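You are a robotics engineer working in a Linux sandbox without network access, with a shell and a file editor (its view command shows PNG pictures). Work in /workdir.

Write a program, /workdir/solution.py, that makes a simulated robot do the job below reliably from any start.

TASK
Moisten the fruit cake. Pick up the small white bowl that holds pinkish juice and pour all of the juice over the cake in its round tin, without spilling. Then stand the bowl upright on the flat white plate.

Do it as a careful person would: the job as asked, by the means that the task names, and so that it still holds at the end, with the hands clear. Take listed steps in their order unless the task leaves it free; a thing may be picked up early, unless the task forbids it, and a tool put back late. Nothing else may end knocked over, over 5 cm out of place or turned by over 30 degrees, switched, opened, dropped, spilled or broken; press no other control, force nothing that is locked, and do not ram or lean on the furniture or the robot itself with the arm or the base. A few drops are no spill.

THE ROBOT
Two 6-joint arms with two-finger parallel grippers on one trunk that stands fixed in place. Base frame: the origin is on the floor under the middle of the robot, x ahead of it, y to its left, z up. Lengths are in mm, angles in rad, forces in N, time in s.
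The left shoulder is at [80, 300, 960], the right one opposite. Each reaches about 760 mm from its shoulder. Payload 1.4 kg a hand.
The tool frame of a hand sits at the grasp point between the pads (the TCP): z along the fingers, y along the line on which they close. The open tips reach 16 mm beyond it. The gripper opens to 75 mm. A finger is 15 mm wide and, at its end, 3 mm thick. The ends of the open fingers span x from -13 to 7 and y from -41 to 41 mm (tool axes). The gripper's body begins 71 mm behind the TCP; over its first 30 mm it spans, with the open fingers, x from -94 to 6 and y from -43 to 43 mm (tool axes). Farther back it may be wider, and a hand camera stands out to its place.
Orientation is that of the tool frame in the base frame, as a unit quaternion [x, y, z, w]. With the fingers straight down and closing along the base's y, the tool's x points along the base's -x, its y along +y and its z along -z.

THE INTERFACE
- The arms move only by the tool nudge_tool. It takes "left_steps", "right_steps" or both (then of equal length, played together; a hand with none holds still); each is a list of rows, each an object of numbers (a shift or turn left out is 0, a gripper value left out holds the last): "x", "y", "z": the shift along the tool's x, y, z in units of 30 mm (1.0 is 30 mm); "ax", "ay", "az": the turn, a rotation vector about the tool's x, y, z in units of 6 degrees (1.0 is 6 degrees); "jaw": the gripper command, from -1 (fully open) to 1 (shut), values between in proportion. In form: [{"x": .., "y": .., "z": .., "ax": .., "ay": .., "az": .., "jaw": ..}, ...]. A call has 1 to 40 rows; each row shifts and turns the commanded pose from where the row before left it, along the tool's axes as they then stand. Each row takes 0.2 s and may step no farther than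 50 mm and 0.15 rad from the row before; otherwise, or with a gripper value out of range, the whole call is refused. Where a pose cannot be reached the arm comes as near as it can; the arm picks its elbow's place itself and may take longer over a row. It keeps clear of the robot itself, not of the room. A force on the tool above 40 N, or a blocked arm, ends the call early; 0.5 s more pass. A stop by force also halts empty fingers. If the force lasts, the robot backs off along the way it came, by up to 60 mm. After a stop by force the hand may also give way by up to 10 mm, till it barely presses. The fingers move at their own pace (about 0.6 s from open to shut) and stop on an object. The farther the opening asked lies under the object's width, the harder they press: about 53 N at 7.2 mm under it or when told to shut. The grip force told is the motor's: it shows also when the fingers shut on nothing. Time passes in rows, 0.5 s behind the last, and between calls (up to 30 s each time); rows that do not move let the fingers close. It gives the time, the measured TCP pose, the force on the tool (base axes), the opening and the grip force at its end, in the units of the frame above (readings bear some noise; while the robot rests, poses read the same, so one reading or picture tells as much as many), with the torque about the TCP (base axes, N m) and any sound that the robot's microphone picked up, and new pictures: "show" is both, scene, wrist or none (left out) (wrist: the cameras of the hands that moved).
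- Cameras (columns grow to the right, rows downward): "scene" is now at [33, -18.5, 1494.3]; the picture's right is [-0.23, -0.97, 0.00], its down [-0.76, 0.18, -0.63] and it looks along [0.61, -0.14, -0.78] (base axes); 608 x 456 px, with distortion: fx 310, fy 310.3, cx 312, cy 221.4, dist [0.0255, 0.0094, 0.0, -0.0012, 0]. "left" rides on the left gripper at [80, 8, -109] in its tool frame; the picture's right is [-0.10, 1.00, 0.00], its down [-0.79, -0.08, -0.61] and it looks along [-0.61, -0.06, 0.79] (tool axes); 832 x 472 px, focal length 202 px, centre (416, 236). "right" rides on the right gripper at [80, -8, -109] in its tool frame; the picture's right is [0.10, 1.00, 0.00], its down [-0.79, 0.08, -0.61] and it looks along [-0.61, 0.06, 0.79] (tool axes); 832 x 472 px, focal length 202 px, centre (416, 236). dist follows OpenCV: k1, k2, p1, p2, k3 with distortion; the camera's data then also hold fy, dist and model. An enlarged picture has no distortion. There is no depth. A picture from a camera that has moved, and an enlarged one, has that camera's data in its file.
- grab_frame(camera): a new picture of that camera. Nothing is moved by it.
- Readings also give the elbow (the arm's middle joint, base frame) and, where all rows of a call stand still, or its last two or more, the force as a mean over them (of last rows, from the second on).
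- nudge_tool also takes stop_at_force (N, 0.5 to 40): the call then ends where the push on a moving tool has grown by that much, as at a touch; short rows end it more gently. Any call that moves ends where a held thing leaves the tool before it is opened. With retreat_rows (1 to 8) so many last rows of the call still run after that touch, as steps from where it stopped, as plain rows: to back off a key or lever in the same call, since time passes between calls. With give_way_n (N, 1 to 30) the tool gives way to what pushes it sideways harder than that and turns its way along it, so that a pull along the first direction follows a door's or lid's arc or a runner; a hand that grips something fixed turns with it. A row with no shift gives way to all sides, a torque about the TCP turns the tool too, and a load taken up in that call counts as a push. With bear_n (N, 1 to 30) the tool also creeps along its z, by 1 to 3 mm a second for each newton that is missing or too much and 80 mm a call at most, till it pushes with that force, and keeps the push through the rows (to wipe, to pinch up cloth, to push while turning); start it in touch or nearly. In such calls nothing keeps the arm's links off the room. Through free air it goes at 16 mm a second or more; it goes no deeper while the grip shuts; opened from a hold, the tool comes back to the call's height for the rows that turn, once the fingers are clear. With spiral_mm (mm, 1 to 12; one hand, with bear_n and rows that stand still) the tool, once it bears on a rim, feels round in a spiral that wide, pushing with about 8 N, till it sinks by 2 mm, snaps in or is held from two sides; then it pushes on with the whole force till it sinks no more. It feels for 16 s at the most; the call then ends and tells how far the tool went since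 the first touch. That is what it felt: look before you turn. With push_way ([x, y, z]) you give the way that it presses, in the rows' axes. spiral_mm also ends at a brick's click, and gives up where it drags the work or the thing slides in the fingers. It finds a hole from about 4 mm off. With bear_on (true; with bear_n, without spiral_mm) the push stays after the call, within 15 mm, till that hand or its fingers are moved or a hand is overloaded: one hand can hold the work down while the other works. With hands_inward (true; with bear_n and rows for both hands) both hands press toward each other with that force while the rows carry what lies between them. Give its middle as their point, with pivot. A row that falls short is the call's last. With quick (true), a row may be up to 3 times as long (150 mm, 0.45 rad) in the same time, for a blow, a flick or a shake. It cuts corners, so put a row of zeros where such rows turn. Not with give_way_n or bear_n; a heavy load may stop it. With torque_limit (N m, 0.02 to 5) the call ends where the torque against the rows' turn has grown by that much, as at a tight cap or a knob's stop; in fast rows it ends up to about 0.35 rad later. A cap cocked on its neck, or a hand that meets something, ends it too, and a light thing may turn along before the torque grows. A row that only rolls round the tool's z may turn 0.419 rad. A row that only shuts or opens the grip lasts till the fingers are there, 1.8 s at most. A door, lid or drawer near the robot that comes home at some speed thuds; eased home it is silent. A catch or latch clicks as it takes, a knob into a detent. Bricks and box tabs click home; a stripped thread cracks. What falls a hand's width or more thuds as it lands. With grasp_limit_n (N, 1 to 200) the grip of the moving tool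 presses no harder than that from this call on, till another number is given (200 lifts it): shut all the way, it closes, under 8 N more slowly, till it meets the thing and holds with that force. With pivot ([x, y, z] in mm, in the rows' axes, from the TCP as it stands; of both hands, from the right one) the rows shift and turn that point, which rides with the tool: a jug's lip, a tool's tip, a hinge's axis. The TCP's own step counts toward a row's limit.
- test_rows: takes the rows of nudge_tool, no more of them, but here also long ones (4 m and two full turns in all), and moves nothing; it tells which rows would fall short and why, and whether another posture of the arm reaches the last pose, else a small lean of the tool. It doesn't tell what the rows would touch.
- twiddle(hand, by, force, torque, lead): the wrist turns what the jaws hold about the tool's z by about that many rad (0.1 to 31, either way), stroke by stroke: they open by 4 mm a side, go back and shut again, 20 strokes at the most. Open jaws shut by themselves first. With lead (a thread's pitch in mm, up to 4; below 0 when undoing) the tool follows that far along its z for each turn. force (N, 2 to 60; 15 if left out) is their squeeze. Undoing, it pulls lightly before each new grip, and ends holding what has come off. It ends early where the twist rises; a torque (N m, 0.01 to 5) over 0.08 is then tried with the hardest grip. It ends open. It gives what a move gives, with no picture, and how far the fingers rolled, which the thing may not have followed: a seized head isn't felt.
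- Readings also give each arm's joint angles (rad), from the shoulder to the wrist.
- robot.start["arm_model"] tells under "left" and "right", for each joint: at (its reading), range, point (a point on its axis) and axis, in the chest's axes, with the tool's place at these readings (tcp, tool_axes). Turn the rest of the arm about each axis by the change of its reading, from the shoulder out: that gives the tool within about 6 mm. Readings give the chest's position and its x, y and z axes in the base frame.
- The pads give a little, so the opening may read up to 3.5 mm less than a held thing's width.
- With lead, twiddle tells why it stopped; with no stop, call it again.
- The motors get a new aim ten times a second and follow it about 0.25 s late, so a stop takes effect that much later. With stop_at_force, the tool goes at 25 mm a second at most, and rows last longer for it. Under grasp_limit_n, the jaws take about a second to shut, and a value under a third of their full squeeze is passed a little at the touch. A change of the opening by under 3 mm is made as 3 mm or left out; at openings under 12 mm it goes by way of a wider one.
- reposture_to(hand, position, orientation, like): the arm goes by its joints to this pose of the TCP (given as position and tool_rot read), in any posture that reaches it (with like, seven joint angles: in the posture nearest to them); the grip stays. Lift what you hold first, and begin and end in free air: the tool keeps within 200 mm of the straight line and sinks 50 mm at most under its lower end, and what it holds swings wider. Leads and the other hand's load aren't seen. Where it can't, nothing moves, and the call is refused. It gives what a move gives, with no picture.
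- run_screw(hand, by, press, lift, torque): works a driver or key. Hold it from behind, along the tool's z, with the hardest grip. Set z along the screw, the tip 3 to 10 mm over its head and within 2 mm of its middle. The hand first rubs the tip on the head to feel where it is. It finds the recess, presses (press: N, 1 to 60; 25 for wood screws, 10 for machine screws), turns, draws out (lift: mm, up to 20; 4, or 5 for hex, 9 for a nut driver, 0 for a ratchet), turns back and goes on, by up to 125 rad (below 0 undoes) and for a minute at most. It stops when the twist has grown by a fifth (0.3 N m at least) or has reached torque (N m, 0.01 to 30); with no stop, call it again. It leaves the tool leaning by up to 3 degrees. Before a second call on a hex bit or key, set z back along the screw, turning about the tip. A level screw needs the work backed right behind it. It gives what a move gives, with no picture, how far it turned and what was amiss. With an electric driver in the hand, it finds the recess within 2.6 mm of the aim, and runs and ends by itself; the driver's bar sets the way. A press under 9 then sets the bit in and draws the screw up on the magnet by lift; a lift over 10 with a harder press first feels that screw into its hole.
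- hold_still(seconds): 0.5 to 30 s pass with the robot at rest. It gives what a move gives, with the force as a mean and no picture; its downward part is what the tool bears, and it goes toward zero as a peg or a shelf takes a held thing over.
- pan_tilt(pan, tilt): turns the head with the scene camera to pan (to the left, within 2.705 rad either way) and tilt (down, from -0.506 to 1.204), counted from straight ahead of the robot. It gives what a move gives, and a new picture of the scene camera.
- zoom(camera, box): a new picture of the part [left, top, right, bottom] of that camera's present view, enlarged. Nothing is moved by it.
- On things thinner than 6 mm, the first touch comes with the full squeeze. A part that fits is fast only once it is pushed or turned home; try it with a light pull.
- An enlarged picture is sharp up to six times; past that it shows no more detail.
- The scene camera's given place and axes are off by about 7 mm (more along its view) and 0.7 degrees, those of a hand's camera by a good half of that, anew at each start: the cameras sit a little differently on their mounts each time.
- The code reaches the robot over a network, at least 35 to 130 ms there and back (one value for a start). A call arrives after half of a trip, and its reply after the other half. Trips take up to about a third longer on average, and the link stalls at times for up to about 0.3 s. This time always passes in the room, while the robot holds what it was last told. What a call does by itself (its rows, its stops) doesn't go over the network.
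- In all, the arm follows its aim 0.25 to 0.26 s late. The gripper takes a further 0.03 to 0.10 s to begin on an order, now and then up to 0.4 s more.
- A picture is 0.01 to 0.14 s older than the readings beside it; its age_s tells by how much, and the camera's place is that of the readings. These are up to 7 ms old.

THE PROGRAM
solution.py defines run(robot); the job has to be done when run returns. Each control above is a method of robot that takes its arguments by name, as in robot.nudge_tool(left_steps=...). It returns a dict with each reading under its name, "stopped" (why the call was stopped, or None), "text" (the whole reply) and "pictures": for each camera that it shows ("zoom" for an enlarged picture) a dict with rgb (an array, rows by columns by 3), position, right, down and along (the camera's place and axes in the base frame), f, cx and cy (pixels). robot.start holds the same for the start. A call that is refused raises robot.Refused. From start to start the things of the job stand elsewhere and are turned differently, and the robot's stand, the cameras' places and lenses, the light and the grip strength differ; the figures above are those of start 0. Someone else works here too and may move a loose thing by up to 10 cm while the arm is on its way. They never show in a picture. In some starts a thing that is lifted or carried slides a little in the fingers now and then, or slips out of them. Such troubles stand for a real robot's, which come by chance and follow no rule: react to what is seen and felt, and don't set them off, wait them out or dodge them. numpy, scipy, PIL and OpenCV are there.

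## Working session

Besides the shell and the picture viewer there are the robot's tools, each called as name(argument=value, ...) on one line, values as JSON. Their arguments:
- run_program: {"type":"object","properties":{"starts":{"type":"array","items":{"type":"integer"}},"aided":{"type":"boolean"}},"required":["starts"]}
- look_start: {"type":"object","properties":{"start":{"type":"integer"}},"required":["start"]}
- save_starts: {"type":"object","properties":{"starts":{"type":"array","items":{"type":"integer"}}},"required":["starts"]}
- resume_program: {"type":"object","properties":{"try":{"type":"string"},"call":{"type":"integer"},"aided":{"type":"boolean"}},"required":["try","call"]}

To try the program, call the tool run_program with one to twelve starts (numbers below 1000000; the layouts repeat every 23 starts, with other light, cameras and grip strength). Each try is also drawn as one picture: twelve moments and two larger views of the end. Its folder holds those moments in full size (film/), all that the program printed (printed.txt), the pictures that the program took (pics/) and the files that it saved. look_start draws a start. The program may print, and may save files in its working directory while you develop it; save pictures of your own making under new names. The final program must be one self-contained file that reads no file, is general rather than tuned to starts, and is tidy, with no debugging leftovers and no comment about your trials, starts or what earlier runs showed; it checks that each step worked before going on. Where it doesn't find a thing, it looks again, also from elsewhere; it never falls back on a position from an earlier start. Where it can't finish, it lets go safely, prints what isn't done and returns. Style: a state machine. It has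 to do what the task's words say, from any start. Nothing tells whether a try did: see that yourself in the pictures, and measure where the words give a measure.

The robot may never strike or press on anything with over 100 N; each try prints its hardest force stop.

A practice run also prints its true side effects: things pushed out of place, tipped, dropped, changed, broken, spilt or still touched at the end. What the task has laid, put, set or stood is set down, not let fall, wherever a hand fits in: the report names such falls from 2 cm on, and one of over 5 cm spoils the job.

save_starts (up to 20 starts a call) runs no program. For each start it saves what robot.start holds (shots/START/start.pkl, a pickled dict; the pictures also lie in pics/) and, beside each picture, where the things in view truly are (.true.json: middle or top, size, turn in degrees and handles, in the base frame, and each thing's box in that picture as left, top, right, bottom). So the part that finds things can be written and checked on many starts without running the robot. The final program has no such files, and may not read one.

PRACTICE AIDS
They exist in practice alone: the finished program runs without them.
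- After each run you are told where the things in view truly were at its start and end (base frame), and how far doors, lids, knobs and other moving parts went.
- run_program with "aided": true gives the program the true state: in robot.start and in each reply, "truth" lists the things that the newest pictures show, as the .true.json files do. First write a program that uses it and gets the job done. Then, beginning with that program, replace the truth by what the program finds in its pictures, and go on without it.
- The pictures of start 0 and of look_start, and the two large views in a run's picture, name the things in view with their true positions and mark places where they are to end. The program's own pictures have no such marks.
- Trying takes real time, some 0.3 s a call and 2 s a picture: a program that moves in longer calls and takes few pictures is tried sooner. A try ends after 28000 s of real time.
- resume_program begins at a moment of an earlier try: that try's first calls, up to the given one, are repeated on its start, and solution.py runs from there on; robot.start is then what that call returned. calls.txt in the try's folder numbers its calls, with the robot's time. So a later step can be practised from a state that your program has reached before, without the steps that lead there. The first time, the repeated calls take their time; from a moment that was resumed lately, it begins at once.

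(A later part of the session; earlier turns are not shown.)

```bash
cd /workdir && cat src/f_job.py; cat tmp/dev.py
```

```text
# ---------------------------------------------------------------- the job

HEAD_POSES = ((0.0, 0.85), (0.35, 0.8), (-0.35, 0.8), (0.0, 1.05))
STEPS_BACK = ((0.0, 0.0), (60.0, 60.0), (120.0, 110.0))
WALL_WIDTHS = (1.5, 16.0)
SOME_JUICE = 0.04
MOST_VISITS = 7


class Job:
    """The state machine. A state is a method that gives the next state, or None at the end."""

    def __init__(self, robot):
        self.robot = robot
        self.arms = [Arm(robot, "left", 1.0), Arm(robot, "right", -1.0)]
        self.scene_shift = np.zeros(3)  # from where the head sees things to where a hand does
        self.layout = self.plan = self.pouring = self.rest = None
        self.held = None  # the tool in the bowl's frame, while the bowl is in the hand
        self.touched = self.empty = self.poured = self.placed = False
        self.stood_still = self.quitting = False
        self.visits = Counter()

    def run(self):
        state = self.survey
        while state:
            self.visits[state] += 1
            if self.visits[state] > MOST_VISITS:
                state = self.give_up
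            try:
                state = state()
            except (Trouble, self.robot.Refused) as trouble:
                print(f"Trouble in {state.__name__}: {trouble}")
                state = self.recover
        if not self.poured:
            print("Not done: the juice has not been poured over the cake.")
        if not self.placed:
            print("Not done: the bowl does not stand upright on the plate.")
        if self.poured and self.placed:
            print("Done: the juice is on the cake and the bowl stands on the plate.")

    # ---- states

    def survey(self):
        """Park the arms, find the things and see what is left to do."""
        for arm in self.arms:
            arm.take_posture(PARKED)
            arm.gauge_camera()
        former = self.layout
        self.layout, juice, upright = self.find_things()
        self.stood_still = former is not None and apart(former.bowl, self.layout.bowl) < 10.0
        self.poured = self.poured and not juice
        self.placed = upright and apart(self.layout.bowl, self.layout.plate) < WELL_RADIUS - 22.0
        self.empty = not juice
        return None if self.quitting or (self.empty and self.placed) else self.approach

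    def approach(self):
        """Choose hand and grip, and find the bowl with that hand's camera."""
        layout = self.layout
        plans = (best_plan(self.arms, replace(layout, bowl=layout.bowl + doubt * nearer), self.empty)
                 for doubt, nearer in product((0.0, 20.0, 40.0), [-unit(layout.bowl * LEVEL)]))
        self.plan = next(filter(None, plans), None)
        if not self.plan:
            raise Trouble("no hand reaches the bowl")
        overlook = drawn_back(self.plan.tool(layout.bowl), 115.0, 70.0)
        self.arm.follow(reachable_near(self.arm, overlook, layout, self.plan.opening), BRISK,
                        self.plan.opening)
        shift = self.sight_bowl(60.0 if self.stood_still else 32.0, 24.0) - layout.bowl
        self.scene_shift, self.layout = self.scene_shift + shift, layout.moved(shift)
        self.plan = best_plan([self.arm], self.layout, self.empty, self.plan) or self.plan
        return self.take

    def take(self):
        """Come down over the bowl's wall and pinch it."""
        arm, plan = self.arm, self.plan
        tool = plan.tool(self.layout.bowl)
        arm.go(drawn_back(tool, [100.0, 80.0, 60.0], [50.0, 36.0, 24.0]), CAREFUL, 4.0, plan.opening)
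        self.layout.bowl = self.sight_bowl(15.0, 9.0)
        heights = np.linspace(50.0, 0.0, 6)
        if arm.go(drawn_back(plan.tool(self.layout.bowl), heights, 0.4 * heights), GENTLE, 2.0) > 9.0:
            raise Trouble("the hand did not get to the bowl's wall")
        self.touched, self.placed, self.held = True, False, plan.grip
        arm.set_jaws(0.0, grasp_limit_n=60.0)
        self.check_hold()
        return self.lift

    def lift(self):
        """Raise the bowl, level, to where it passes over everything."""
        level = pose(self.bowl[:3, 3], righting(self.bowl[:3, 2]) @ self.bowl[:3, :3])
        tools = climb(self.arm, self.held, level, self.layout) @ self.held
        self.arm.go(tools[:4], GENTLE, 8.0)
        if len(tools) > 4:
            self.arm.go(tools[4:], CAREFUL, 6.0)
        self.check_hold()
        if self.bowl[2, 3] < CARRY_HEIGHT - 15.0:
            raise Trouble("the bowl did not come up")
        if self.quitting:
            return self.carry_to_counter
        if self.empty:
            return self.carry_to_plate
        return self.carry_to_cake if self.plan.pours else self.carry_to_counter

    def carry_to_cake(self):
        """Bring the bowl over the cake, and make sure that the tin is under it."""
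        cost, self.pouring = best_pour(self.arm, self.held, self.layout)
        if cost >= BARRED:
            return self.carry_to_counter
        expected = self.layout.tin
        ring = self.look_from(pour_bowls(*self.pouring, 0.0), "tin",
                              lambda view: find_tin(view, expected + disc(130.0, 13.0), 12.0, 0.05))
        self.layout.tin = np.r_[ring.middle[:2], TIN_TOP]
        if apart(self.layout.tin, expected) > 25.0:
            return self.carry_to_cake
        self.pouring = (self.pouring[0] + self.layout.tin - expected, *self.pouring[1:])
        return self.pour

    def pour(self):
        """Tip the bowl slowly past the vertical, let it drain and right it."""
        bowls = pour_bowls(*self.pouring, np.linspace(0.0, POUR_TILT, 21))
        self.carry(bowls[0])
        self.arm.follow(bowls @ self.held, GENTLE)
        self.robot.hold_still(seconds=2.5)
        self.check_hold()
        self.poured = self.empty = tilt_of(self.bowl[:3, 2]) > rad(80)
        self.arm.go(bowls[::-1] @ self.held, 1.5 * CAREFUL, 8.0)
        return self.inspect if self.poured else self.carry_to_cake

    def inspect(self):
        """Show the bowl to the head's camera, and pour again if juice is left."""
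        scene = self.scene(*HEAD_POSES[0])
        showing = best_showing(self.arm, self.held, self.bowl, self.layout, scene.position)
        if showing is None or self.visits[self.inspect] > 2:
            return self.carry_to_plate
        self.carry(showing)
        close = self.zoom(scene, self.bowl[:3, 3])
        ring = seek_ring(close, self.bowl[:3, 3], BOWL_RIM, 36.0, 0.0, 0.08, self.bowl[:3, 2])
        if ring.support > 0.5 and juice_share(close, ring) > SOME_JUICE:
            self.poured = self.empty = False
            return self.carry_to_cake
        return self.carry_to_plate

    def carry_to_plate(self):
        """Bring the bowl over the plate, and find the plate with the hand's camera."""
        cost, self.rest = best_on_plate(self.arm, self.held, self.layout)
        if cost >= BARRED:
            return self.carry_to_counter
        above = climb(self.arm, self.held, self.rest, self.layout)[-1] @ self.held
        overlook = reachable_near(self.arm, drawn_back(above, 0.0, 70.0), self.layout, BOWL_WALL)
        expected = self.layout.plate
        self.layout.plate = self.look_from(
            overlook @ inv(self.held), "plate",
            lambda view: self.sight(view, PLATE_RIM, expected, 120.0, 18.0))
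        cost, self.rest = best_on_plate(self.arm, self.held, self.layout)
        return self.set_down if cost < BARRED else self.carry_to_counter

    def carry_to_counter(self):
        """Choose a bare spot to stand the bowl on: between the things, or where it was taken."""
        for spot in (relay_spot(self.layout), self.layout.bowl):
            if spot is not None:
                cost, self.rest = best_standing(self.arm, self.held, spot, self.layout)
                if cost < BARRED:
                    break
        return self.set_down

    def set_down(self):
        """Lower the bowl until it is felt to stand."""
        arm, layout = self.arm, self.layout
        way = climb(arm, self.held, self.rest, layout)[::-1]
        self.carry(way[0])
        arm.go(way[:-4] @ self.held, CAREFUL, 4.0)
        view = self.check_hold()
        if apart(self.rest[:3, 3], layout.plate) < WELL_RADIUS:
            plate = self.sight(view, PLATE_RIM, layout.plate, 20.0, 12.0)
            if plate is None:
                raise Trouble("the plate is not under the bowl")
            way, layout.plate = shifted(way, plate - layout.plate), plate
        arm.go(way[-4:-2] @ self.held, GENTLE, 3.0)
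        heights = []
        for above in np.arange(12.0, -50.0, -4.0):
            arm.follow(shifted(way[-1], above * UP) @ self.held, CREEP)
            heights.append(self.bowl[2, 3] - self.rest[2, 3])
            steps = 3 if heights[-1] < 7.0 else 8
            if len(heights) > steps and heights[-1 - steps] - heights[-1] < 1.1 * steps:
                return self.let_go
        raise Trouble("the bowl met nothing to stand on")

    def let_go(self):
        """Open the hand and draw it up, clear of the bowl's wall."""
        self.held = None
        self.arm.set_jaws(GRIP_OPENING)
        if self.arm.opening < GRIP_OPENING - 10.0:
            raise Trouble("the hand did not open")
        heights = np.linspace(10.0, 70.0, 7)
        self.arm.follow(drawn_back(self.arm.tool, heights, 0.3 * heights), GENTLE)
        return self.survey

    def recover(self):
        """Go on from a safe state after a step has failed."""
        if self.held is not None and self.arm.opening > WALL_WIDTHS[0]:
            return self.lift
        if self.plan and self.arm.opening < GRIP_OPENING - 10.0:
            return self.let_go
        self.held = None
        return self.survey

    def give_up(self):
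        """Stand the bowl down, let go and park; where even that fails, stop."""
        if self.quitting:
            return None
        self.quitting = True
        self.visits.clear()
        return self.recover

    # ---- what the states share

    @property
    def arm(self):
        return self.plan.arm

    @property
    def bowl(self):
        return self.arm.tool @ inv(self.held)

    def scene(self, pan, tilt):
        picture = self.robot.pan_tilt(pan=pan, tilt=tilt)["pictures"]["scene"]
        return View(picture, "scene", pose(self.scene_shift))

    def zoom(self, view, point):
        reply = self.robot.zoom(camera=view.camera, box=view.box(point, 100.0))
        close = View(reply["pictures"]["zoom"], view.camera, view.correction)
        close.keep_ridges(2.2 * BOWL_WALL * close.scale(point))
        return close

    def overviews(self):
        """Views of the counter: with the head turned several ways, then from each hand."""
        for pan, tilt in HEAD_POSES:
            yield self.scene(pan, tilt)
        for arm in self.arms:
            arm.take_posture(OVERLOOKING)
            try:
                yield arm.look()
            finally:
                arm.take_posture(PARKED)

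    def find_things(self):
        """The layout, whether the bowl holds juice, and whether it stands upright."""
        tin = plate = bowl = None
        with closing(self.overviews()) as views:
            for view in views:
                ring = find_tin(view, work_area(TIN_TOP, 12.0), 0.0, 0.02) if tin is None else None
                tin = view.at_height(ring.middle, TIN_TOP) if ring else tin
                plate = find_plate(view) if plate is None else plate
                bowl = bowl or self.find_bowl(view, plate)
                if bowl and tin is not None and plate is not None:
                    rim, juice, upright = bowl
                    return Layout(rim, tin, plate, find_clutter(view, rim, tin, plate)), juice, upright
        raise Trouble("the " + " and the ".join(
            name for name, found in (("bowl", bowl), ("tin", tin), ("plate", plate))
            if found is None) + " could not be found")

    def find_bowl(self, view, plate):
        """The middle of the bowl's rim, whether it holds juice and stands upright; or None."""
        guesses = bowl_guesses(view, 3)
        if self.touched and plate is not None:
            guesses.insert(0, np.r_[plate[:2], WELL_TOP + BOWL_HEIGHT])
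        for guess in guesses:
            close = self.zoom(view, guess)
            ring = seek_ring(close, guess, BOWL_RIM, 36.0, 0.0, 0.03)
            juice = juice_share(close, ring) > SOME_JUICE
            if (ring.support > 0.55 and abs(ring.middle[2] - guess[2]) < 40.0
                    and white_wall(close, ring) > 0.6 and (juice or self.touched)):
                rim = close.at_height(ring.middle, WELL_TOP + BOWL_HEIGHT)
                if plate is None or apart(rim, plate) > PLATE_RADIUS:
                    rim = close.at_height(ring.middle, COUNTER + BOWL_HEIGHT)
                return rim, juice, tilt_of(ring.normal) < rad(10)
        return None

    def sight(self, view, rim, expected, search, rise):
        """The middle of a standing thing's rim in the hand's view, or None if it isn't near."""
        ring = seek_ring(view, expected, rim, search, rise, 0.08)
        if ring.support > 0.6 and apart(ring.middle, expected) < search:
            return self.arm.learn_from(ring, expected[2])
        return None

    def sight_bowl(self, search, rise):
        middle = self.sight(self.arm.look(), BOWL_RIM, self.layout.bowl, search, rise)
        if middle is None:
            raise Trouble("the bowl is not where it was seen")
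        return middle

    def check_hold(self):
        """Make sure that the bowl is in the hand and take in how it sits. Gives the view past it."""
        view = self.arm.look()
        if not WALL_WIDTHS[0] < self.arm.opening < WALL_WIDTHS[1]:
            self.held = None
            raise Trouble("the bowl's wall is not between the fingers")
        grip, support = fit_held_bowl(view, self.arm.tool, self.plan.grip)
        slide = inv(self.held) @ grip
        if support > 0.55 and (norm(slide[:3, 3]) > 9.0 or norm(rotation_vector(slide)) > rad(9)):
            self.held = grip
        view.ignore(carried(self.bowl, BOWL_POINTS))
        return view

    def carry(self, bowl):
        self.arm.go(sweep(self.arm, self.bowl, bowl)[1:] @ self.held,
                    1.5 * CAREFUL if self.empty else CAREFUL, 7.0)

    def look_from(self, bowl, name, find):
        """Carry the bowl to this pose and find a thing from there, or else from farther off."""
        for up, back in STEPS_BACK:
            tool = drawn_back(bowl @ self.held, up, back)
            if up:
                tool = reachable_near(self.arm, tool, self.layout, BOWL_WALL)
            self.carry(tool @ inv(self.held))
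            found = find(self.check_hold())
            if found is not None:
                return found
        raise Trouble(f"the {name} could not be found")


def run(robot):
    Job(robot).run()


# ======================================================= development logging only
import time as _time, functools as _ft, pickle as _pk
import builtins as _b
_log = open('log.txt', 'w')
def print(*a):
    _b.print(*a, file=_log, flush=True)
    if str(a[0]).startswith(('Trouble', 'Not done', 'Done')): _b.print(*a)
np.set_printoptions(precision=1, suppress=True, linewidth=220)
_S = {'n': 0, 'pics': 0, 'job': None, 'true': {}, 'views': []}
def _deg(T): return np.degrees(rotation_vector(T))
class _Proxy:
    def __init__(s, r): s._r = r; s.start = r.start; s.Refused = r.Refused; s._truth(r.start)
    def _truth(s, r):
        for t in r.get('truth', []) or []:
            p = np.array(t.get('centre', t.get('top')), float); old = _S['true'].get(t['name'])
            if t['name'] == 'small bowl':
                j = _S['job']; o = ''
                if j and j.held is not None: o = f"| est {carried(j.bowl, np.array([[0,0,-23.]]))[0]} tilt {np.degrees(tilt_of(j.bowl[:3,2])):.0f}"
                if old is None or norm(old - p) > .5 or o: print('        TRUE bowl', p, 'tilt', t.get('tilt'), o)
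            elif old is None:
                if t['name'] in ('cake tin', 'side plate'): print('        TRUE', t['name'], p)
            elif norm(old - p) > 2 and t['name'] in ('cake tin', 'side plate'): print('        TRUE MOVED', t['name'], old, '->', p)
            _S['true'][t['name']] = p
    def __getattr__(s, name):
        def call(**kw):
            r = getattr(s._r, name)(**kw); _S['n'] += 1; _S['last'] = r; _S['pics'] += len(r.get('pictures') or {})
            if name != 'nudge_tool': print(f"    #{_S['n']} {name} {kw} t={r.get('time')}")
            if name != 'nudge_tool': s._truth(r)
            return r
        return call
_send = Arm.send
def _logsend(self, commands, opening=None, **o):
    c0 = joints_for(self.origin, commands[-2] if len(commands) > 1 else self.command)[0]
    try: return _send(self, commands, opening, **o)
    finally:
        r = _S['last']; q = joints_for(self.origin, commands[-1])[0]; m, spare = joints_for(self.origin, self.reading)
        print(f"    #{_S['n']} {self.name[0]} {len(commands):2d}r t={r['time']} at {self.tool[:3,3]} cmderr {(self.reading - commands[-1])[:3,3]} dq {np.degrees(m - q)} bias {np.degrees(self.bias)} spare {spare:.0f} w {self.opening} F {norm(r[self.name+'_ft_force']):.0f}", r['stopped'] or '', r.get('sound', ''))
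        self.robot._truth(r)
        extra = [k for k in r if k not in self.robot.start and 'joints allow' not in k and 'mean force' not in k]
        if extra: print('       extra', {k: r[k] for k in extra})
Arm.send = _logsend
def _wrap(name, fmt):
    f = globals()[name]
    def g(*a, **k):
        t = _time.process_time(); r = f(*a, **k)
        print(f"      {name}: {fmt(r, *a)} ({_time.process_time() - t:.1f}s)"); return r
    globals()[name] = g
def _keep(kind, view, **d):
    _S['views'].append(dict(kind=kind, n=_S['n'], camera=view.camera, correction=view.correction, pos=carried(inv(view.correction), view.position[None])[0], along=view.axes[2] @ view.correction[:3,:3], f=view.focal[0], k=_S['pics'], **d))
    _pk.dump(_S['views'], open('views.pkl', 'wb')); return ''
_wrap('seek_ring', lambda r, v, m, rim, *a: f"R{rim.radius:.0f} {r.middle} off {r.middle - m} tilt {np.degrees(r.normal[:2])} sup {r.support:.2f}" + _keep('ring', v, middle=r.middle, normal=r.normal, radius=rim.radius, guess=m, args=a, clear=np.packbits(v.clear > .5)))
_wrap('mount_error', lambda r, v, T, o: f"{r}" + _keep('mount', v, tool=T, opening=o, found=r))
_wrap('find_plate', lambda r, *a: r)
_wrap('juice_share', lambda r, v, ring: f"{r:.3f} wall {white_wall(v, ring):.2f}")
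_wrap('fit_held_bowl', lambda r, v, T, g: f"slide {(inv(g) @ r[0])[:3,3]} {_deg(inv(g) @ r[0])} sup {r[1]:.2f}" + _keep('held', v, tool=T, grip=g, fit=r[0]))
_wrap('best_plan', lambda p, *a: p and f"{p.arm.name} finger {np.sign(p.grip[1,2])} lean {abs(np.degrees(np.arcsin(p.grip[1,2]))):.0f} skew {np.degrees(p.skew):.0f} yaw {np.degrees(p.yaw):.0f} pours {p.pours} cost {p.cost:.2f}")
_wrap('best_showing', lambda b, *a: None if b is None else f"{b[:3,3]} tilt {np.degrees(tilt_of(b[:3,2])):.0f}")
_learn = Arm.learn_from
def _loglearn(self, ring, height):
    r = _learn(self, ring, height); print('      error', self.error[:3, 3], _deg(self.error), '' if r is not None else 'REJECTED'); return r
Arm.learn_from = _loglearn
def _state(name):
    f = getattr(Job, name)
    @_ft.wraps(f)
    def g(self):
        print('==', name); return f(self)
    setattr(Job, name, g)
for _n in 'survey approach take lift carry_to_cake pour inspect carry_to_plate carry_to_counter set_down let_go recover give_up'.split(): _state(_n)
def run(robot):
    j = _S['job'] = Job(_Proxy(robot)); j.run()
```

```bash
cd /workdir && cat tmp/common.py tmp/cal2.py tmp/lg.sh; ls runs tmp; tmp/lg.sh runs/010_start17 | head -120
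```

```text
import json,time,pickle,sys,glob,os
exec(''.join(open(n).read() for n in sorted(glob.glob('/workdir/src/[a-f]_*.py'))))
np.set_printoptions(precision=1,suppress=True,linewidth=200)
def load(path):
    p=json.load(open(path.replace('.png','.json')));p['rgb']=cv2.imread(path)[...,::-1].copy();return p
def V(p,c=np.eye(4)): return View(load(p) if isinstance(p,str) else p,'x',c)
def truth(i): return {t['name']:np.array(t.get('centre',t.get('top'))) for t in json.load(open(f'/workdir/shots/{i}/pics/000_scene.true.json'))['things']}
def start(i): return pickle.load(open(f'/workdir/shots/{i}/start.pkl','rb'))
def tool_of(p,side=-1):
    A=np.array([p[k] for k in('right','down','along')]).T
    s=-side
    c=np.array([[0.10*s,1.00,0.0],[-0.79,0.08*s,-0.61],[-0.61,0.06*s,0.79]]).T
    u,_,vt=np.linalg.svd(c);c=u@vt
    R=A@c.T
    return pose(np.array(p['position'])-R@[80,8*side,-109],R)
def draw(v,pts,box=None,k=3,gamma=.7,col=((0,255,0),(255,0,0),(0,255,255),(255,0,255))):
    x0,y0,x1,y1=box or (0,0,*map(int,v.size))
    im=cv2.resize((255*(np.clip(v.rgb,0,255)/255)**gamma)[y0:y1,x0:x1].astype(np.uint8),None,fx=k,fy=k,interpolation=cv2.INTER_CUBIC)
    for P,c in zip(pts,col):
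        for p in np.clip(P,-1e4,1e4): cv2.circle(im,(int(round((p[0]-x0+.5)*k-.5)),int(round((p[1]-y0+.5)*k-.5))),1,c,-1)
    return im
def save(ims,cols,name='/workdir/tmp/o.png'):
    h=max(i.shape[0] for i in ims);w=max(i.shape[1] for i in ims);o=np.zeros((h*((len(ims)+cols-1)//cols),w*cols,3),np.uint8)
    for k,i in enumerate(ims): o[h*(k//cols):h*(k//cols)+i.shape[0],w*(k%cols):w*(k%cols)+i.shape[1]]=i
    cv2.imwrite(name,o[...,::-1])
class FakeRobot:
    def __init__(s,i): s.start=start(i)
def views(run):
    """records of views.pkl with .view attached (matched to pics in order)"""
    d=f'/workdir/runs/{run}'
    vs=pickle.load(open(d+'/views.pkl','rb'))
    pics=[p for p in sorted(glob.glob(d+'/pics/*.png')) if not os.path.basename(p).startswith('000')]
    js=[json.load(open(p.replace('.png','.json'))) for p in pics]
    for v in vs:
        if 'pos' in v:
            k=int(np.argmin([norm(np.array(j['position'])-v['pos'])+abs(j['f']-v['f'])+norm(np.array(j['along'])-v['along'])*100+(1e-6*abs(i-v['k'])) for i,j in enumerate(js)]))
            v['pic']=pics[k]
    return vs,pics
exec(open('/workdir/tmp/common.py').read())
D=pickle.load(open('/workdir/tmp/obs.pkl','rb'))
SD=rad([1,1,1,1.6,1.6,2.2])
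def seen(side,x,dq,tool=None):
    origin=SHOULDER*[1,side,1];q=joints_for(origin,x['R'])[0]
    T=tool_for(origin,q+dq[:6])@pose(dq[6:9])
    if tool is not None: T=T@tool
    return carried(T,(x['mid']+x['mount']*MM)[None])[0],T[:3,:3]@x['nor']
for MM,MS in ((1,2.),(0,4.)):
  E={'joint':[],'tool':[]}
  for run,obs in D.items():
    for side in (1,-1):
        o=[x for x in obs if x['side']==side and x['r']<110 and x['sup']>=0.97]
        for k in range(1,len(o)):
            if norm(rotation_vector(inv(o[k-1]['R'])@o[k]['R']))<rad(15): continue
            def f(p):
                r=[p[:6]/SD,p[6:9]/MS,p[9:]/10]
                for x in o[:k]:
                    m,n=seen(side,x,p);r+=[(m-x['true']-np.r_[p[9:],0])/[3,3,2],n[:2]/rad(.5)]
                return np.concatenate(r)
            p=least_squares(f,np.zeros(11),x_scale=np.r_[SD,[4]*5]).x
            m,n=seen(side,o[k],p);a=np.r_[m-o[k]['true']-np.r_[p[9:],0],np.degrees(n[:2])]
            m0,n0=seen(side,o[k-1],np.zeros(9));R=o[k-1]['R']
            err=inv(R)@pose(np.r_[m0[:2],o[k-1]['true'][2]],righting(n0))@pose(-m0)@R
            m,n=seen(side,o[k],np.zeros(9),err);b=np.r_[m-o[k]['true']-np.r_[m0[:2]-o[k-1]['true'][:2],0],np.degrees(n[:2])]
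            E['joint'].append(a);E['tool'].append(b)
            if MM: print(run,o[k]['n'],int(o[k]['r']),'%.0f'%np.degrees(norm(rotation_vector(inv(o[k-1]['R'])@o[k]['R']))),a,b)
  for k in E: print(MM,k,np.sqrt((np.array(E[k])**2).mean(0)))
#!/bin/sh
# lg.sh run [from] [to] : compact log
f=/workdir/runs/$1/log.txt; [ -f $f ] || f=/workdir/runs/$1/printed.txt
python3 - "$f" "${2:-0}" "${3:-9999}" <<'P'
import sys,re
n=0;out=[]
for l in open(sys.argv[1]):
    m=re.match(r'\s+#(\d+)',l)
    if m: n=int(m.group(1))
    if not int(sys.argv[2])<=n<=int(sys.argv[3]): continue
    l=re.sub(r' dq \[.*?\] bias \[.*?\]','',l.rstrip()); l=re.sub(r' cmderr \[.*?\]','',l); l=re.sub(r' \(\d+\.\ds\)','',l)
    l=re.sub(r'\s+',' ',l).replace('[ ','[').replace('. ',' ').replace('.]',']').replace('TRUE bowl','T')
    if l.startswith(' T [') and out: out[-1]+=' ||'+l
    else: out.append(l)
print('\n'.join(out))
P
runs:
003_start0
004_start0
005_start0
006_start0
007_start0
007_start1
008_start0
009_start0
009_start1
009_start2
009_start3
009_start4
009_start5
010_start10
010_start11
010_start12
010_start13
010_start14
010_start15
010_start16
010_start17
010_start6
010_start7
010_start8
010_start9
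011_start17

tmp:
cal0.py
cal1.py
cal2.py
circ.py
common.py
dev.py
exp1.py
h1.py
held.py
kin0.py
lg.sh
o.png
obs.pkl
prof.py
prof2.py
reach.py
rings.py
sheet.py
sheet0.png
sheet18.png
sheet27.png
sheet36.png
sheet9.png
summ.py
t1.py
t2.py
t20.py
t3.py
t4.py
t5.py
t6.py
t7.py
t8.py
ws.sh
x17.pyTraceback (most recent call last):
  File "<stdin>", line 3, in <module>
FileNotFoundError: [Errno 2] No such file or directory: '/workdir/runs/runs/010_start17/printed.txt'
```

```bash
cd /workdir && tmp/lg.sh 010_start17 0 40; cat tmp/x17.py; ls runs/011_start17 runs/011_start17/pics; cat runs/011_start17/printed.txt | head -60
```

```text
 T [491 -1 925] tilt 0
 TRUE cake tin [491 -262 937]
 TRUE side plate [405 198 910]
== survey
 #1 l 6r t=1.8 at [326.3 299.7 1054.5] spare 88 w 75.1 F 3
 #2 l 14r t=5.3 at [268.6 562 1160.1] spare 187 w 75.1 F 3
 #3 l 1r t=6.1 at [268.6 562 1160.1] spare 187 w 75.1 F 4
 mount_error: [-3.4 0.9 0.2]
 #4 r 6r t=8.1 at [255.3 -472.9 1054.7] spare 97 w 75.1 F 3
 #5 r 14r t=11.5 at [267.6 -562.6 1160.3] spare 187 w 75.1 F 1
 #6 r 1r t=12.4 at [267.5 -562.6 1160.2] spare 186 w 75.1 F 3
 mount_error: [-2.4 0.5 -1.3]
 #7 pan_tilt {'pan': 0.0, 'tilt': 0.85} t=13.8
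 seek_ring: R118 [493 -244.6 963.1] off [-7 3.4 -11.9] tilt [-0.3 -0.5] sup 1.00
 find_plate: [398 215.9 920 ]
 #8 zoom {'camera': 'scene', 'box': [244, 188, 364, 278]} t=None
 seek_ring: R52 [489.8 17.4 939.7] off [11.1 -0.2 -13.4] tilt [-0 -0.5] sup 0.99
 juice_share: 0.396 wall 1.00
== approach
 best_plan: right finger -1.0 lean 46 skew 0 yaw 150 pours True cost 0.80
 #9 r 20r t=21.6 at [388.8 -5.9 1052.5] spare 131 w 44.0 F 6
 #10 r 1r t=22.4 at [388.9 -6 1052.6] spare 131 w 44.0 F 4
 seek_ring: R52 [497 -1.4 942.8] off [13.4 -18.5 -4.7] tilt [1.1 2.7] sup 0.98
 error [2.6 -1.4 -5.2] [0.4 -2.8 1 ]
 best_plan: right finger -1.0 lean 50 skew 0 yaw 150 pours True cost 0.80
== take
 #11 r 8r t=25.3 at [436.7 6.9 1002.7] spare 135 w 44.0 F 1
 #12 r 2r t=26.3 at [437.4 7 999.4] spare 136 w 44.0 F 1
 #13 r 1r t=27.1 at [437.4 6.9 999.4] spare 136 w 44.0 F 3
 seek_ring: R52 [500 -4.5 946.1] off [3 -3 -1.4] tilt [0.3 -0.3] sup 0.99
 error [1.7 -1.4 -5.9] [0.7 -2.6 0.6]
 #14 r 10r t=30.2 at [458.3 19.4 939.2] spare 146 w 44.0 F 2
 #15 r 6r t=32.4 at [460 20.1 940.6] spare 145 w 5.2 F 2 || T [494 3 925] tilt 2 | est [502.2 -4.1 927.7] tilt 1
 #16 r 1r t=33.3 at [460 20.1 940.6] spare 145 w 5.2 F 2 || T [494 3 925] tilt 2 | est [502.2 -4.1 927.7] tilt 1
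 fit_held_bowl: slide [-7.2 -0.9 -0.6] [0.2 -0.8 -1.4] sup 0.62
== lift
 #17 r 7r t=36.4 at [453.4 14 946.1] spare 133 w 5.2 F 8 || T [486 -3 928] tilt 6 | est [494.8 -10.9 931.9] tilt 4
 #18 r 6r t=38.2 at [457.8 20.2 966.1] spare 128 w 5.2 F 4 || T [491 4 948] tilt 4 | est [499.6 -4 952.1] tilt 1
 #19 r 8r t=40.5 at [459.6 21.1 1035.7] spare 90 w 5.2 F 5 || T [493 6 1017] tilt 4 | est [501.5 -2.9 1021.8] tilt 1
 #20 r 1r t=41.3 at [460 20.8 1035.6] spare 90 w 5.2 F 3 || T [493 6 1017] tilt 4 | est [501.9 -3.2 1021.7] tilt 1
 fit_held_bowl: slide [-1 -2.8 -0 ] [1.8 -5.4 1.7] sup 0.70
== carry_to_cake
 #21 r 27r t=48.1 at [524.7 -156.8 1054.4] spare 42 w 0.0 F 2 stopped in row 27 (right hand): the held thing left the tool; the commanded pose is now the measured one || T [522 -177 988] tilt 37 | est [513.4 -203.3 1039 ] tilt 3
 extra {'stopped in row 27 (right hand)': 'the held thing left the tool; the commanded pose is now the measured one'}
Trouble in carry_to_cake: stopped in row 27 (right hand): the held thing left the tool; the commanded pose is now the measured one
== recover
== let_go
 #22 r 6r t=50.2 at [524.6 -156.2 1054.5] spare 42 w 44.0 F 3
 #23 r 22r t=55.2 at [506.5 -147.1 1124.4] spare 3 w 44.0 F 5
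== survey
 #24 r 17r t=59.3 at [263.7 -558.9 1160.9] spare 185 w 75.1 F 4
 #25 pan_tilt {'pan': 0.0, 'tilt': 0.85} t=60.4
 seek_ring: R118 [504.8 -261.9 965.4] off [-7.2 10.1 -9.6] tilt [-0.1 -0.7] sup 0.85
 find_plate: [411.4 197.3 920 ]
 #26 zoom {'camera': 'scene', 'box': [141, 215, 271, 313]} t=None
 seek_ring: R52 [423.6 184.6 957.6] off [12.3 -12.7 4.1] tilt [0.3 -1.2] sup 0.14
 juice_share: 0.000 wall 1.00
 #27 zoom {'camera': 'scene', 'box': [120, 109, 210, 176]} t=None
 seek_ring: R52 [838 403 942.2] off [-5.6 -11.2 -2.3] tilt [4.5 -1.6] sup 0.26
 juice_share: 0.001 wall 0.79
 #28 zoom {'camera': 'scene', 'box': [330, 170, 442, 253]} t=None
 seek_ring: R52 [567.6 -232.1 936.2] off [4.5 -35.5 -11.5] tilt [2.8 -1.5] sup 0.38
 juice_share: 0.282 wall 0.51
 #29 zoom {'camera': 'scene', 'box': [405, 113, 496, 181]} t=None
 seek_ring: R52 [852.2 -425.5 936.7] off [31.4 -0.7 -8.1] tilt [3.3 2.6] sup 0.35
 juice_share: 0.000 wall 0.76
 #30 pan_tilt {'pan': 0.35, 'tilt': 0.8} t=66.6
 #31 zoom {'camera': 'scene', 'box': [226, 217, 350, 310]} t=None
 seek_ring: R52 [419.6 182.4 956.6] off [8.3 -14.8 3.1] tilt [1.2 -2 ] sup 0.14
 juice_share: 0.000 wall 1.00
 #32 zoom {'camera': 'scene', 'box': [237, 115, 320, 177]} t=None
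 seek_ring: R52 [838.1 419 943.7] off [9.5 9.9 -5.8] tilt [0.4 -2.3] sup 0.28
 juice_share: 0.001 wall 0.85
 #33 zoom {'camera': 'scene', 'box': [338, 152, 437, 226]} t=None
 seek_ring: R52 [722.2 31 944.7] off [-7.3 -12.3 -10 ] tilt [2.7 -2.6] sup 0.43
 juice_share: 0.000 wall 1.00
 #34 zoom {'camera': 'scene', 'box': [503, 173, 608, 252]} t=None
 seek_ring: R52 [806.5 -404.8 945.5] off [-9.1 18.3 0.7] tilt [1.7 -1.8] sup 0.29
 juice_share: 0.000 wall 0.90
 #35 pan_tilt {'pan': -0.35, 'tilt': 0.8} t=72.0
 #36 zoom {'camera': 'scene', 'box': [40, 277, 186, 387]} t=None
 seek_ring: R52 [430.5 191.3 955.5] off [19.2 -6 2 ] tilt [0.6 -0 ] sup 0.13
 juice_share: 0.000 wall 1.00
 #37 zoom {'camera': 'scene', 'box': [164, 154, 263, 227]} t=None
 seek_ring: R52 [734.3 -46.9 945.8] off [-18.3 -23.3 -2.6] tilt [2.7 0.3] sup 0.47
 juice_share: 0.000 wall 0.90
 #38 zoom {'camera': 'scene', 'box': [241, 180, 349, 261]} t=None
 seek_ring: R52 [572.5 -226.3 938.3] off [1.7 -30.5 -8.9] tilt [2.3 -3.6] sup 0.39
 juice_share: 0.234 wall 0.52
 #39 zoom {'camera': 'scene', 'box': [0, 168, 103, 245]} t=None
 seek_ring: R52 [862 414.2 933.3] off [12.6 -1 -12 ] tilt [2.4 1.1] sup 0.30
 juice_share: 0.000 wall 0.81
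 #40 pan_tilt {'pan': 0.0, 'tilt': 1.05} t=76.9

def run(robot):
    p = _Proxy(robot)
    arm = Arm(p, "right", -1.0)
    print(robot.start['text'])
    arm.command = shifted(arm.reading, np.array([3., 3., 22.]))
    goal = pose(np.array([524.7,-156.8,1054.4]) + np.array([3,3,10.]), turn(UP, -0.3) @ arm.command[:3,:3])
    way = sweep(arm, arm.command, goal)
    for k in range(1, 25, 2):
        try:
            r = arm.send(way[k:k+2], show='wrist')
        except Trouble as t:
            print('Trouble', t); break
        print('grip', r['right_gripper_force'], r['right_ft_force'], r['right_wrist_torque'])
    for k in range(4):
        r = p.hold_still(seconds=3); print(r['right_gripper_width'], r['right_gripper_force'])
runs/011_start17:
calls.txt
film
film.png
log.txt
pics
printed.txt
solution.py

runs/011_start17/pics:
027_right.json
027_right.png
028_right.json
028_right.png
029_right.json
029_right.png
031_right.json
031_right.png
032_right.json
032_right.png
033_right.json
033_right.png
034_right.json
034_right.png
035_right.json
035_right.png
037_right.json
037_right.png
038_right.json
038_right.png
039_right.json
039_right.png
040_right.json
040_right.png
041_right.json
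041_right.png
```

```bash
cd /workdir && tmp/lg.sh 010_start11; cat tmp/ws.sh; tmp/ws.sh runs/010_start*; cat tmp/t8.py; cat tmp/cal0.py
```

```text
 T [458 10 925] tilt 0
 TRUE cake tin [398 -271 937]
 TRUE side plate [413 212 910]
== survey
 #1 l 6r t=1.8 at [327.1 298 1055 ] spare 88 w 75.2 F 2
 #2 l 14r t=5.2 at [270.2 562.1 1160 ] spare 186 w 75.2 F 3
 #3 l 1r t=5.9 at [269.9 562.3 1160 ] spare 186 w 75.2 F 3
 mount_error: [-0.5 -4.5 -3 ]
 #4 r 6r t=7.8 at [253.7 -474.6 1056.9] spare 97 w 75.2 F 3
 #5 r 14r t=11.3 at [270 -561.4 1159.7] spare 187 w 75.2 F 7
 #6 r 1r t=12.1 at [269.1 -561.9 1159.7] spare 187 w 75.2 F 1
 mount_error: [-6.4 -1.5 0.9]
 #7 pan_tilt {'pan': 0.0, 'tilt': 0.85} t=13.4
 seek_ring: R118 [405.7 -268.5 977 ] off [-10.3 15.5 2 ] tilt [-0.5 0.2] sup 1.00
 find_plate: [417.1 219.2 920 ]
 #8 zoom {'camera': 'scene', 'box': [251, 197, 361, 279]} t=None
 seek_ring: R52 [462.6 14.4 951.4] off [8.3 -0.6 -10.2] tilt [-0.3 0.1] sup 1.00
 juice_share: 0.401 wall 1.00
== approach
 best_plan: right finger 1.0 lean 46 skew 0 yaw 280 pours True cost 0.82
 #9 r 18r t=20.7 at [411.8 -67.4 1053.6] spare 146 w 44.0 F 7
 #10 r 1r t=21.5 at [411.7 -67.3 1053.7] spare 146 w 44.0 F 3
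 seek_ring: R52 [454.1 16 960.3] off [-11.5 1.5 12.8] tilt [-0.3 -0 ] sup 0.97
 error [8.1 -4.4 8.5] [0.1 0.3 0.1]
 best_plan: right finger 1.0 lean 46 skew 0 yaw 285 pours True cost 0.84
== take
 #11 r 8r t=24.1 at [445.8 -42.7 1003.3] spare 144 w 44.0 F 2
 #12 r 2r t=25.1 at [446 -44.1 998 ] spare 147 w 44.0 F 1
 #13 r 1r t=25.9 at [446 -44.1 998 ] spare 147 w 44.0 F 1
 seek_ring: R52 [456.9 13.5 946.7] off [2.7 -2.5 -0.8] tilt [-0 -0.1] sup 0.99
 error [7.5 -3.9 7.9] [0.1 0.4 0 ]
 #14 r 10r t=28.9 at [469.7 -33.4 938.5] spare 159 w 44.0 F 2
 #15 r 6r t=31.1 at [469.7 -31.3 939.5] spare 160 w 4.8 F 2 || T [460 12 925] tilt 2 | est [457.1 15.7 926.6] tilt 1
 #16 r 1r t=31.9 at [469.7 -31.4 939.5] spare 160 w 4.8 F 3 || T [460 12 925] tilt 2 | est [457.1 15.7 926.5] tilt 1
 fit_held_bowl: slide [0.7 -0.1 -2.5] [-1.4 -0.5 0.9] sup 0.85
== lift
 #17 r 7r t=34.9 at [462.7 -37.6 947 ] spare 147 w 4.8 F 5 || T [452 5 930] tilt 7 | est [449.4 8.8 932.6] tilt 3
 #18 r 6r t=36.6 at [469.7 -34.5 964 ] spare 140 w 4.8 F 6 || T [459 9 947] tilt 5 | est [456.8 12.2 950 ] tilt 1
 #19 r 8r t=38.8 at [469.7 -33 1036.5] spare 98 w 4.4 F 4 || T [462 13 1014] tilt 4 | est [456.7 13.7 1022.6] tilt 1
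 #20 r 1r t=39.6 at [469.7 -33 1036.6] spare 98 w 4.4 F 4 || T [462 13 1014] tilt 4 | est [456.7 13.7 1022.7] tilt 1
 fit_held_bowl: slide [-1.7 -0.3 -7.5] [-2 -0 1.7] sup 0.94
== carry_to_cake
 #21 r 25r t=46.1 at [447.9 -359.4 1045 ] spare 81 w 4.0 F 7 || T [428 -310 1025] tilt 3 | est [424.3 -317.8 1029.2] tilt 3
 #22 r 4r t=47.5 at [446.7 -355.4 1041.9] spare 81 w 4.0 F 2 || T [426 -306 1024] tilt 1 | est [422.5 -313.5 1027.7] tilt 1
 #23 r 1r t=48.2 at [446.7 -355.4 1041.9] spare 81 w 4.0 F 2 || T [426 -306 1024] tilt 1 | est [422.5 -313.5 1027.7] tilt 1
 fit_held_bowl: slide [-2.6 -0.3 -8.6] [-2.1 1.4 1.3] sup 0.90
 seek_ring: R118 [397.8 -276.1 967.6] off [-23.8 -8.2 -7.4] tilt [-2.3 1.4] sup 0.93
== pour
 #24 r 2r t=50.6 at [448.5 -362.9 1041.8] spare 76 w 4.0 F 7 || T [428 -313 1024] tilt 1 | est [424.2 -321 1027.7] tilt 1
 #25 r 33r t=57.9 at [429.1 -327.5 1082 ] spare 174 w 4.0 F 3 || T [421 -309 1026] tilt 53 | est [418.8 -312.2 1035.1] tilt 53
 #26 r 33r t=65.0 at [397.8 -263.3 1103.7] spare 294 w 3.6 F 1 || T [416 -283 1048] tilt 100 | est [408.5 -281.6 1058 ] tilt 99
 #27 hold_still {'seconds': 2.5} t=68.1 || T [416 -283 1048] tilt 99 | est [408.5 -281.6 1058 ] tilt 99
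 #28 r 1r t=68.9 at [397.7 -263.3 1103.4] spare 294 w 3.6 F 0 || T [416 -283 1048] tilt 99 | est [408.4 -281.6 1057.7] tilt 99
 fit_held_bowl: slide [-3.8 0.1 -9.4] [-1.4 0.3 0.2] sup 0.88
 #29 r 28r t=76.1 at [446.2 -367.9 1051.2] spare 63 w 3.2 F 8 || T [425 -316 1032] tilt 1 | est [423.8 -321.5 1028.5] tilt 1
== inspect
 #30 pan_tilt {'pan': 0.0, 'tilt': 0.85} t=77.2 || T [425 -316 1032] tilt 1 | est [423.8 -321.5 1028.5] tilt 1
 best_showing: [423.6 -321.4 1063.5] tilt 20
 #31 r 8r t=79.4 at [444.6 -365.6 1079.7] spare 100 w 3.2 F 5 || T [429 -321 1044] tilt 18 | est [429.8 -325.1 1043.5] tilt 19
 #32 zoom {'camera': 'scene', 'box': [403, 167, 530, 263]} t=None || T [429 -320 1044] tilt 18 | est [429.8 -325.1 1043.5] tilt 19
 seek_ring: R52 [421.4 -314 1070 ] off [-2.2 6.6 4.9] tilt [-15.7 10.7] sup 0.88
 juice_share: 0.000 wall 1.00
== carry_to_plate
 #33 r 23r t=85.0 at [370.7 106.3 1044.9] spare 76 w 2.8 F 10 || T [349 150 1015] tilt 5 | est [347.1 152.3 1022.6] tilt 1
 #34 r 1r t=85.8 at [370.6 106.3 1045.1] spare 76 w 2.8 F 7 || T [349 150 1015] tilt 5 | est [347.1 152.3 1022.7] tilt 1
 fit_held_bowl: slide [-6.5 1.3 -9 ] [-0.4 -9.5 -2.3] sup 0.70
 seek_ring: R98 [407.1 220.7 924.5] off [1.5 -0 4.5] tilt [0.5 -0.8] sup 1.00
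 error [10.2 -3.2 10.5] [0.8 0.3 -0.7]
== set_down
 #35 r 8r t=89.2 at [428.2 176 1045.3] spare 38 w 2.8 F 16 || T [408 218 1017] tilt 6 | est [399.1 218.2 1021.4] tilt 2
 #36 r 2r t=90.2 at [434.2 176 1048.4] spare 37 w 2.8 F 17 || T [413 220 1019] tilt 7 | est [406 218.6 1024.1] tilt 1
 #37 r 8r t=92.4 at [435.8 179.6 988.7] spare 62 w 2.8 F 1 || T [415 222 959] tilt 7 | est [407.4 222.1 964.3] tilt 1
 #38 r 2r t=93.3 at [435.6 178.3 985.6] spare 66 w 2.8 F 6 || T [416 220 955] tilt 7 | est [407.7 220.9 961.1] tilt 1
 #39 r 2r t=94.3 at [434.9 177.6 993.4] spare 66 w 2.8 F 3 || T [416 220 963] tilt 7 | est [407.3 220.6 969.1] tilt 0
 #40 r 1r t=95.1 at [434.7 177.7 993.5] spare 66 w 2.8 F 4 || T [416 220 963] tilt 7 | est [407.1 220.7 969.2] tilt 0
 fit_held_bowl: slide [-3.1 -1.7 -9.4] [-5.1 -7.5 2.3] sup 0.91
 seek_ring: R98 [412.3 219.8 921.5] off [5.2 -0.9 1.5] tilt [-0.8 -0.2] sup 0.95
 error [10.8 -4.1 12.2] [0.9 1.1 -0.3]
 #41 r 6r t=98.1 at [438.7 176.7 978.1] spare 75 w 2.8 F 5 || T [417 220 950] tilt 8 | est [411.1 219.8 953.8] tilt 0
 #42 r 2r t=99.1 at [439.8 177 977.7] spare 76 w 2.8 F 4 || T [418 220 950] tilt 9 | est [412.3 220.2 953.6] tilt 0
 #43 r 4r t=100.5 at [441 177 974.3] spare 78 w 2.8 F 2 || T [420 220 946] tilt 9 | est [413.7 220.3 950.3] tilt 1
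 #44 r 2r t=101.5 at [440.9 176.9 971.3] spare 80 w 2.8 F 3 || T [420 220 944] tilt 9 | est [413.6 220.3 947.4] tilt 1
 #45 r 2r t=102.4 at [440.9 176.5 968.7] spare 82 w 2.8 F 3 || T [420 220 941] tilt 9 | est [413.6 219.9 944.8] tilt 1
 #46 r 2r t=103.4 at [441 176.5 965.8] spare 83 w 2.8 F 3 || T [420 219 938] tilt 9 | est [413.9 220 941.9] tilt 1
 #47 r 2r t=104.3 at [440.5 176.6 962.9] spare 85 w 2.8 F 2 || T [419 219 935] tilt 9 | est [413.3 220 938.9] tilt 1
 #48 r 2r t=105.3 at [440.6 176.6 961.1] spare 86 w 2.8 F 2 || T [420 219 934] tilt 9 | est [413.5 220.1 937.2] tilt 1
 #49 r 2r t=106.3 at [441.6 177.8 961 ] spare 88 w 2.8 F 2 || T [421 221 934] tilt 10 | est [414.5 221.6 937.4] tilt 2
 #50 r 2r t=107.2 at [442.6 179 960.6] spare 89 w 2.8 F 3 || T [422 222 934] tilt 10 | est [415.8 222.9 937 ] tilt 3
== let_go
 #51 r 6r t=109.4 at [442.9 179.7 961.8] spare 89 w 44.0 F 3 || T [427 224 931] tilt 0
 #52 r 13r t=112.6 at [433 166.8 1040.3] spare 78 w 44.0 F 2
== survey
 #53 r 4r t=114.0 at [428.6 162.7 1045.5] spare 74 w 44.0 F 3
 #54 r 25r t=119.5 at [270.6 -571.2 1149.8] spare 187 w 75.2 F 6
 #55 pan_tilt {'pan': 0.0, 'tilt': 0.85} t=120.6
 seek_ring: R118 [394.1 -266.9 977.3] off [-9.9 5.1 2.3] tilt [-0.4 0.1] sup 1.00
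 find_plate: [405.8 220.9 920 ]
 #56 zoom {'camera': 'scene', 'box': [163, 210, 275, 295]} t=None
 seek_ring: R52 [418.2 230.4 956.4] off [12.4 9.5 2.9] tilt [0.7 0.1] sup 1.00
 juice_share: 0.000 wall 1.00
Done: the juice is on the cake and the bowl stands on the plate.
#!/bin/sh
for d in "$@"; do f=$d/log.txt; [ -f $f ] || f=$d/printed.txt; python3 - $f <<'P'
import sys,re
last=None;o=[];st=''
for l in open(sys.argv[1]):
    if l.startswith('=='): st=l[3:].strip()
    m=re.match(r'\s+#(\d+) [lr] +(\d+)r t=([\d.]+).* w ([\d.]+) F',l)
    if m:
        w=float(m.group(4))
        if w<20 and (last is None or abs(w-last)>0.05): o.append(f"{w}@{m.group(1)}({st[:10]})")
        last=w if w<20 else None
print(sys.argv[1].split('/')[1],' '.join(o))
P
done
010_start10 4.8@16(take) 4.6@30(pour)
010_start11 4.8@15(take) 4.4@19(lift) 4.0@21(carry_to_c) 3.6@26(pour) 3.2@29(pour) 2.8@33(carry_to_p)
010_start12 5.7@29(take) 5.3@31(lift) 4.2@32(lift) 3.4@45(pour) 2.3@46(pour) 4.2@94(take) 3.8@100(carry_to_p)
010_start13 5.2@15(take) 4.4@17(lift) 4.1@30(pour) 3.7@34(carry_to_p) 3.3@41(set_down)
010_start14 
010_start15 5.5@16(take) 5.4@33(set_down) 5.0@51(take) 4.9@66(pour) 5.0@68(pour) 4.9@76(set_down) 4.6@99(take)
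010_start16 4.8@15(take)
010_start17 5.2@15(take) 0.0@21(carry_to_c)
010_start6 5.6@15(take) 5.4@28(pour) 4.7@33(carry_to_p)
010_start7 5.0@15(take) 4.8@19(lift) 3.8@21(carry_to_c) 3.6@34(carry_to_c) 3.2@37(carry_to_c) 2.6@43(pour) 2.4@46(pour)
010_start8 5.2@17(take) 5.1@19(lift) 4.2@20(lift) 3.8@28(pour) 3.6@34(inspect) 3.4@36(carry_to_p) 3.3@39(set_down) 5.0@64(take) 4.6@68(lift) 4.3@70(carry_to_p)
010_start9 5.7@29(take) 5.0@32(lift) 4.8@45(carry_to_c) 4.6@48(carry_to_c) 4.2@56(set_down)
exec(open('tmp/common.py').read())
r=FakeRobot(0);arms=[Arm(r,'left',1.),Arm(r,'right',-1.)]
for a in arms:
    for J in (PARKED,OVERLOOKING):
        T=tool_for(a.origin,J*[a.side,1,1,1,1,1]);print(T[:3,3],T[:3,2])
def lowest(a,A,B,L,op=44):
    q=np.linspace(a.joints(A)[0],a.joints(B)[0],40);T=tool_for(a.origin,q)
    return gap(T,hand_balls(a,op),L.solids()).min()
for i in range(23):
    T=truth(i);v=V(start(i)['pictures']['scene'])
    L=Layout(np.r_[T['small bowl'][:2],947.5],np.r_[T['cake tin'][:2],TIN_TOP],np.r_[T['side plate'][:2],PLATE_TOP],None);L.clutter=find_clutter(v,L.bowl,L.tin,L.plate)
    t0=time.time();p=best_plan(arms,L,False);a=p.arm
    park=tool_for(a.origin,PARKED*[a.side,1,1,1,1,1])
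    G=p.tool(L.bowl);look=reachable_near(a,drawn_back(G,115,70),L,44)
    o=f"{i} {a.name} f{np.sign(p.grip[1,2]):.0f} lean {abs(np.degrees(np.arcsin(p.grip[1,2]))):.0f} skew {np.degrees(p.skew):.0f} pours {p.pours} cost {p.cost:.1f} | park>look gap {lowest(a,park,look,L):.0f} desc {hand_cost(a,drawn_back(G,[100,80,60,30.],[50,36,24,12.]),L,44).max():.1f}"
    top=climb(a,p.grip,G@inv(p.grip),L)
    o+=f" climb {hand_cost(a,top@p.grip,L).max():.1f}"
    c,pp=best_pour(a,p.grip,L);cur=top[-1]
    if p.pours:
        b=pour_bowls(*pp,0.);o+=f" >cake {hand_cost(a,sweep(a,cur,b)@p.grip,L).max():.1f} pour {c:.1f}";cur=b
        s=best_showing(a,p.grip,b,L,v.position);o+=f" show {None if s is None else round(np.degrees(tilt_of(s[:3,2])))}";cur=b if s is None else s
    c,rest=best_on_plate(a,p.grip,L)
    if c<BARRED and p.pours:
        w=climb(a,p.grip,rest,L);ov=reachable_near(a,drawn_back(w[-1]@p.grip,0,70),L,3)@inv(p.grip)
        o+=f" >plate {hand_cost(a,sweep(a,cur,ov)@p.grip,L).max():.1f} back {apart(ov[:3,3],w[-1][:3,3]):.0f} rest {c:.1f}"
        up=drawn_back(rest@p.grip,70,21);up=shifted(up,max(SAFE_HEIGHT-up[2,3],0)*(UP+.3*a.toward_shoulder(up[:3,3])))
        o+=f" >park gap {lowest(a,up,park,L):.0f}"
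    else: o+=f" relay {relay_spot(L)}"
    print(o,f"{time.time()-t0:.1f}s")
exec(open('/workdir/tmp/common.py').read())
import re
out={}
for d in sorted(glob.glob('/workdir/runs/009_*')+glob.glob('/workdir/runs/010_*')):
    run=os.path.basename(d); i=int(run.split('start')[1]); vs,pics=views(run); tr=truth(i)
    log=open(d+('/log.txt' if os.path.exists(d+'/log.txt') else '/printed.txt')).read().split('\n')
    n=0;bowl={};width={};last=None
    for l in log:
        m=re.match(r'\s+#(\d+)',l)
        if m:
            n=int(m.group(1)); bowl[n]=last
            w=re.search(r' w ([\d.]+) F',l)
            if w: width[n]=float(w.group(1))
        m=re.match(r'\s+TRUE bowl \[(.*?)\]',l)
        if m: last=bowl[n]=np.array([float(x) for x in m.group(1).split()])
    mounts={v['camera']:v['found'] for v in vs if v['kind']=='mount'}
    obs=[]
    for v in vs:
        if v['kind']!='ring' or v['camera']=='scene': continue
        side=1 if v['camera']=='left' else -1
        p=load(v['pic']); R=tool_of(p,side)
        C=inv(v['correction'])
        mid=carried(C,v['middle'][None])[0]; nor=C[:3,:3]@v['normal']
        r=v['radius']
        true={52:lambda:bowl[v['n']]+[0,0,22.5],118:lambda:np.r_[tr['cake tin'][:2],975.],98:lambda:np.r_[tr['side plate'][:2],920.]}[int(round(r))]()
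        sup=float([l for l in log if 'seek_ring' in l and f"{v['middle']}"[1:-1].split()[0] in l][0].split('sup ')[1].split()[0])
        if sup<0.8: continue
        obs.append(dict(side=side,R=R,mid=carried(inv(R),mid[None])[0],nor=R[:3,:3].T@nor,true=true,r=r,n=v['n'],load=width[v['n']]<20,mount=mounts[v['camera']],sup=sup))
    out[run]=obs
    print(run,len(obs),mounts)
pickle.dump(out,open('/workdir/tmp/obs.pkl','wb'))
```

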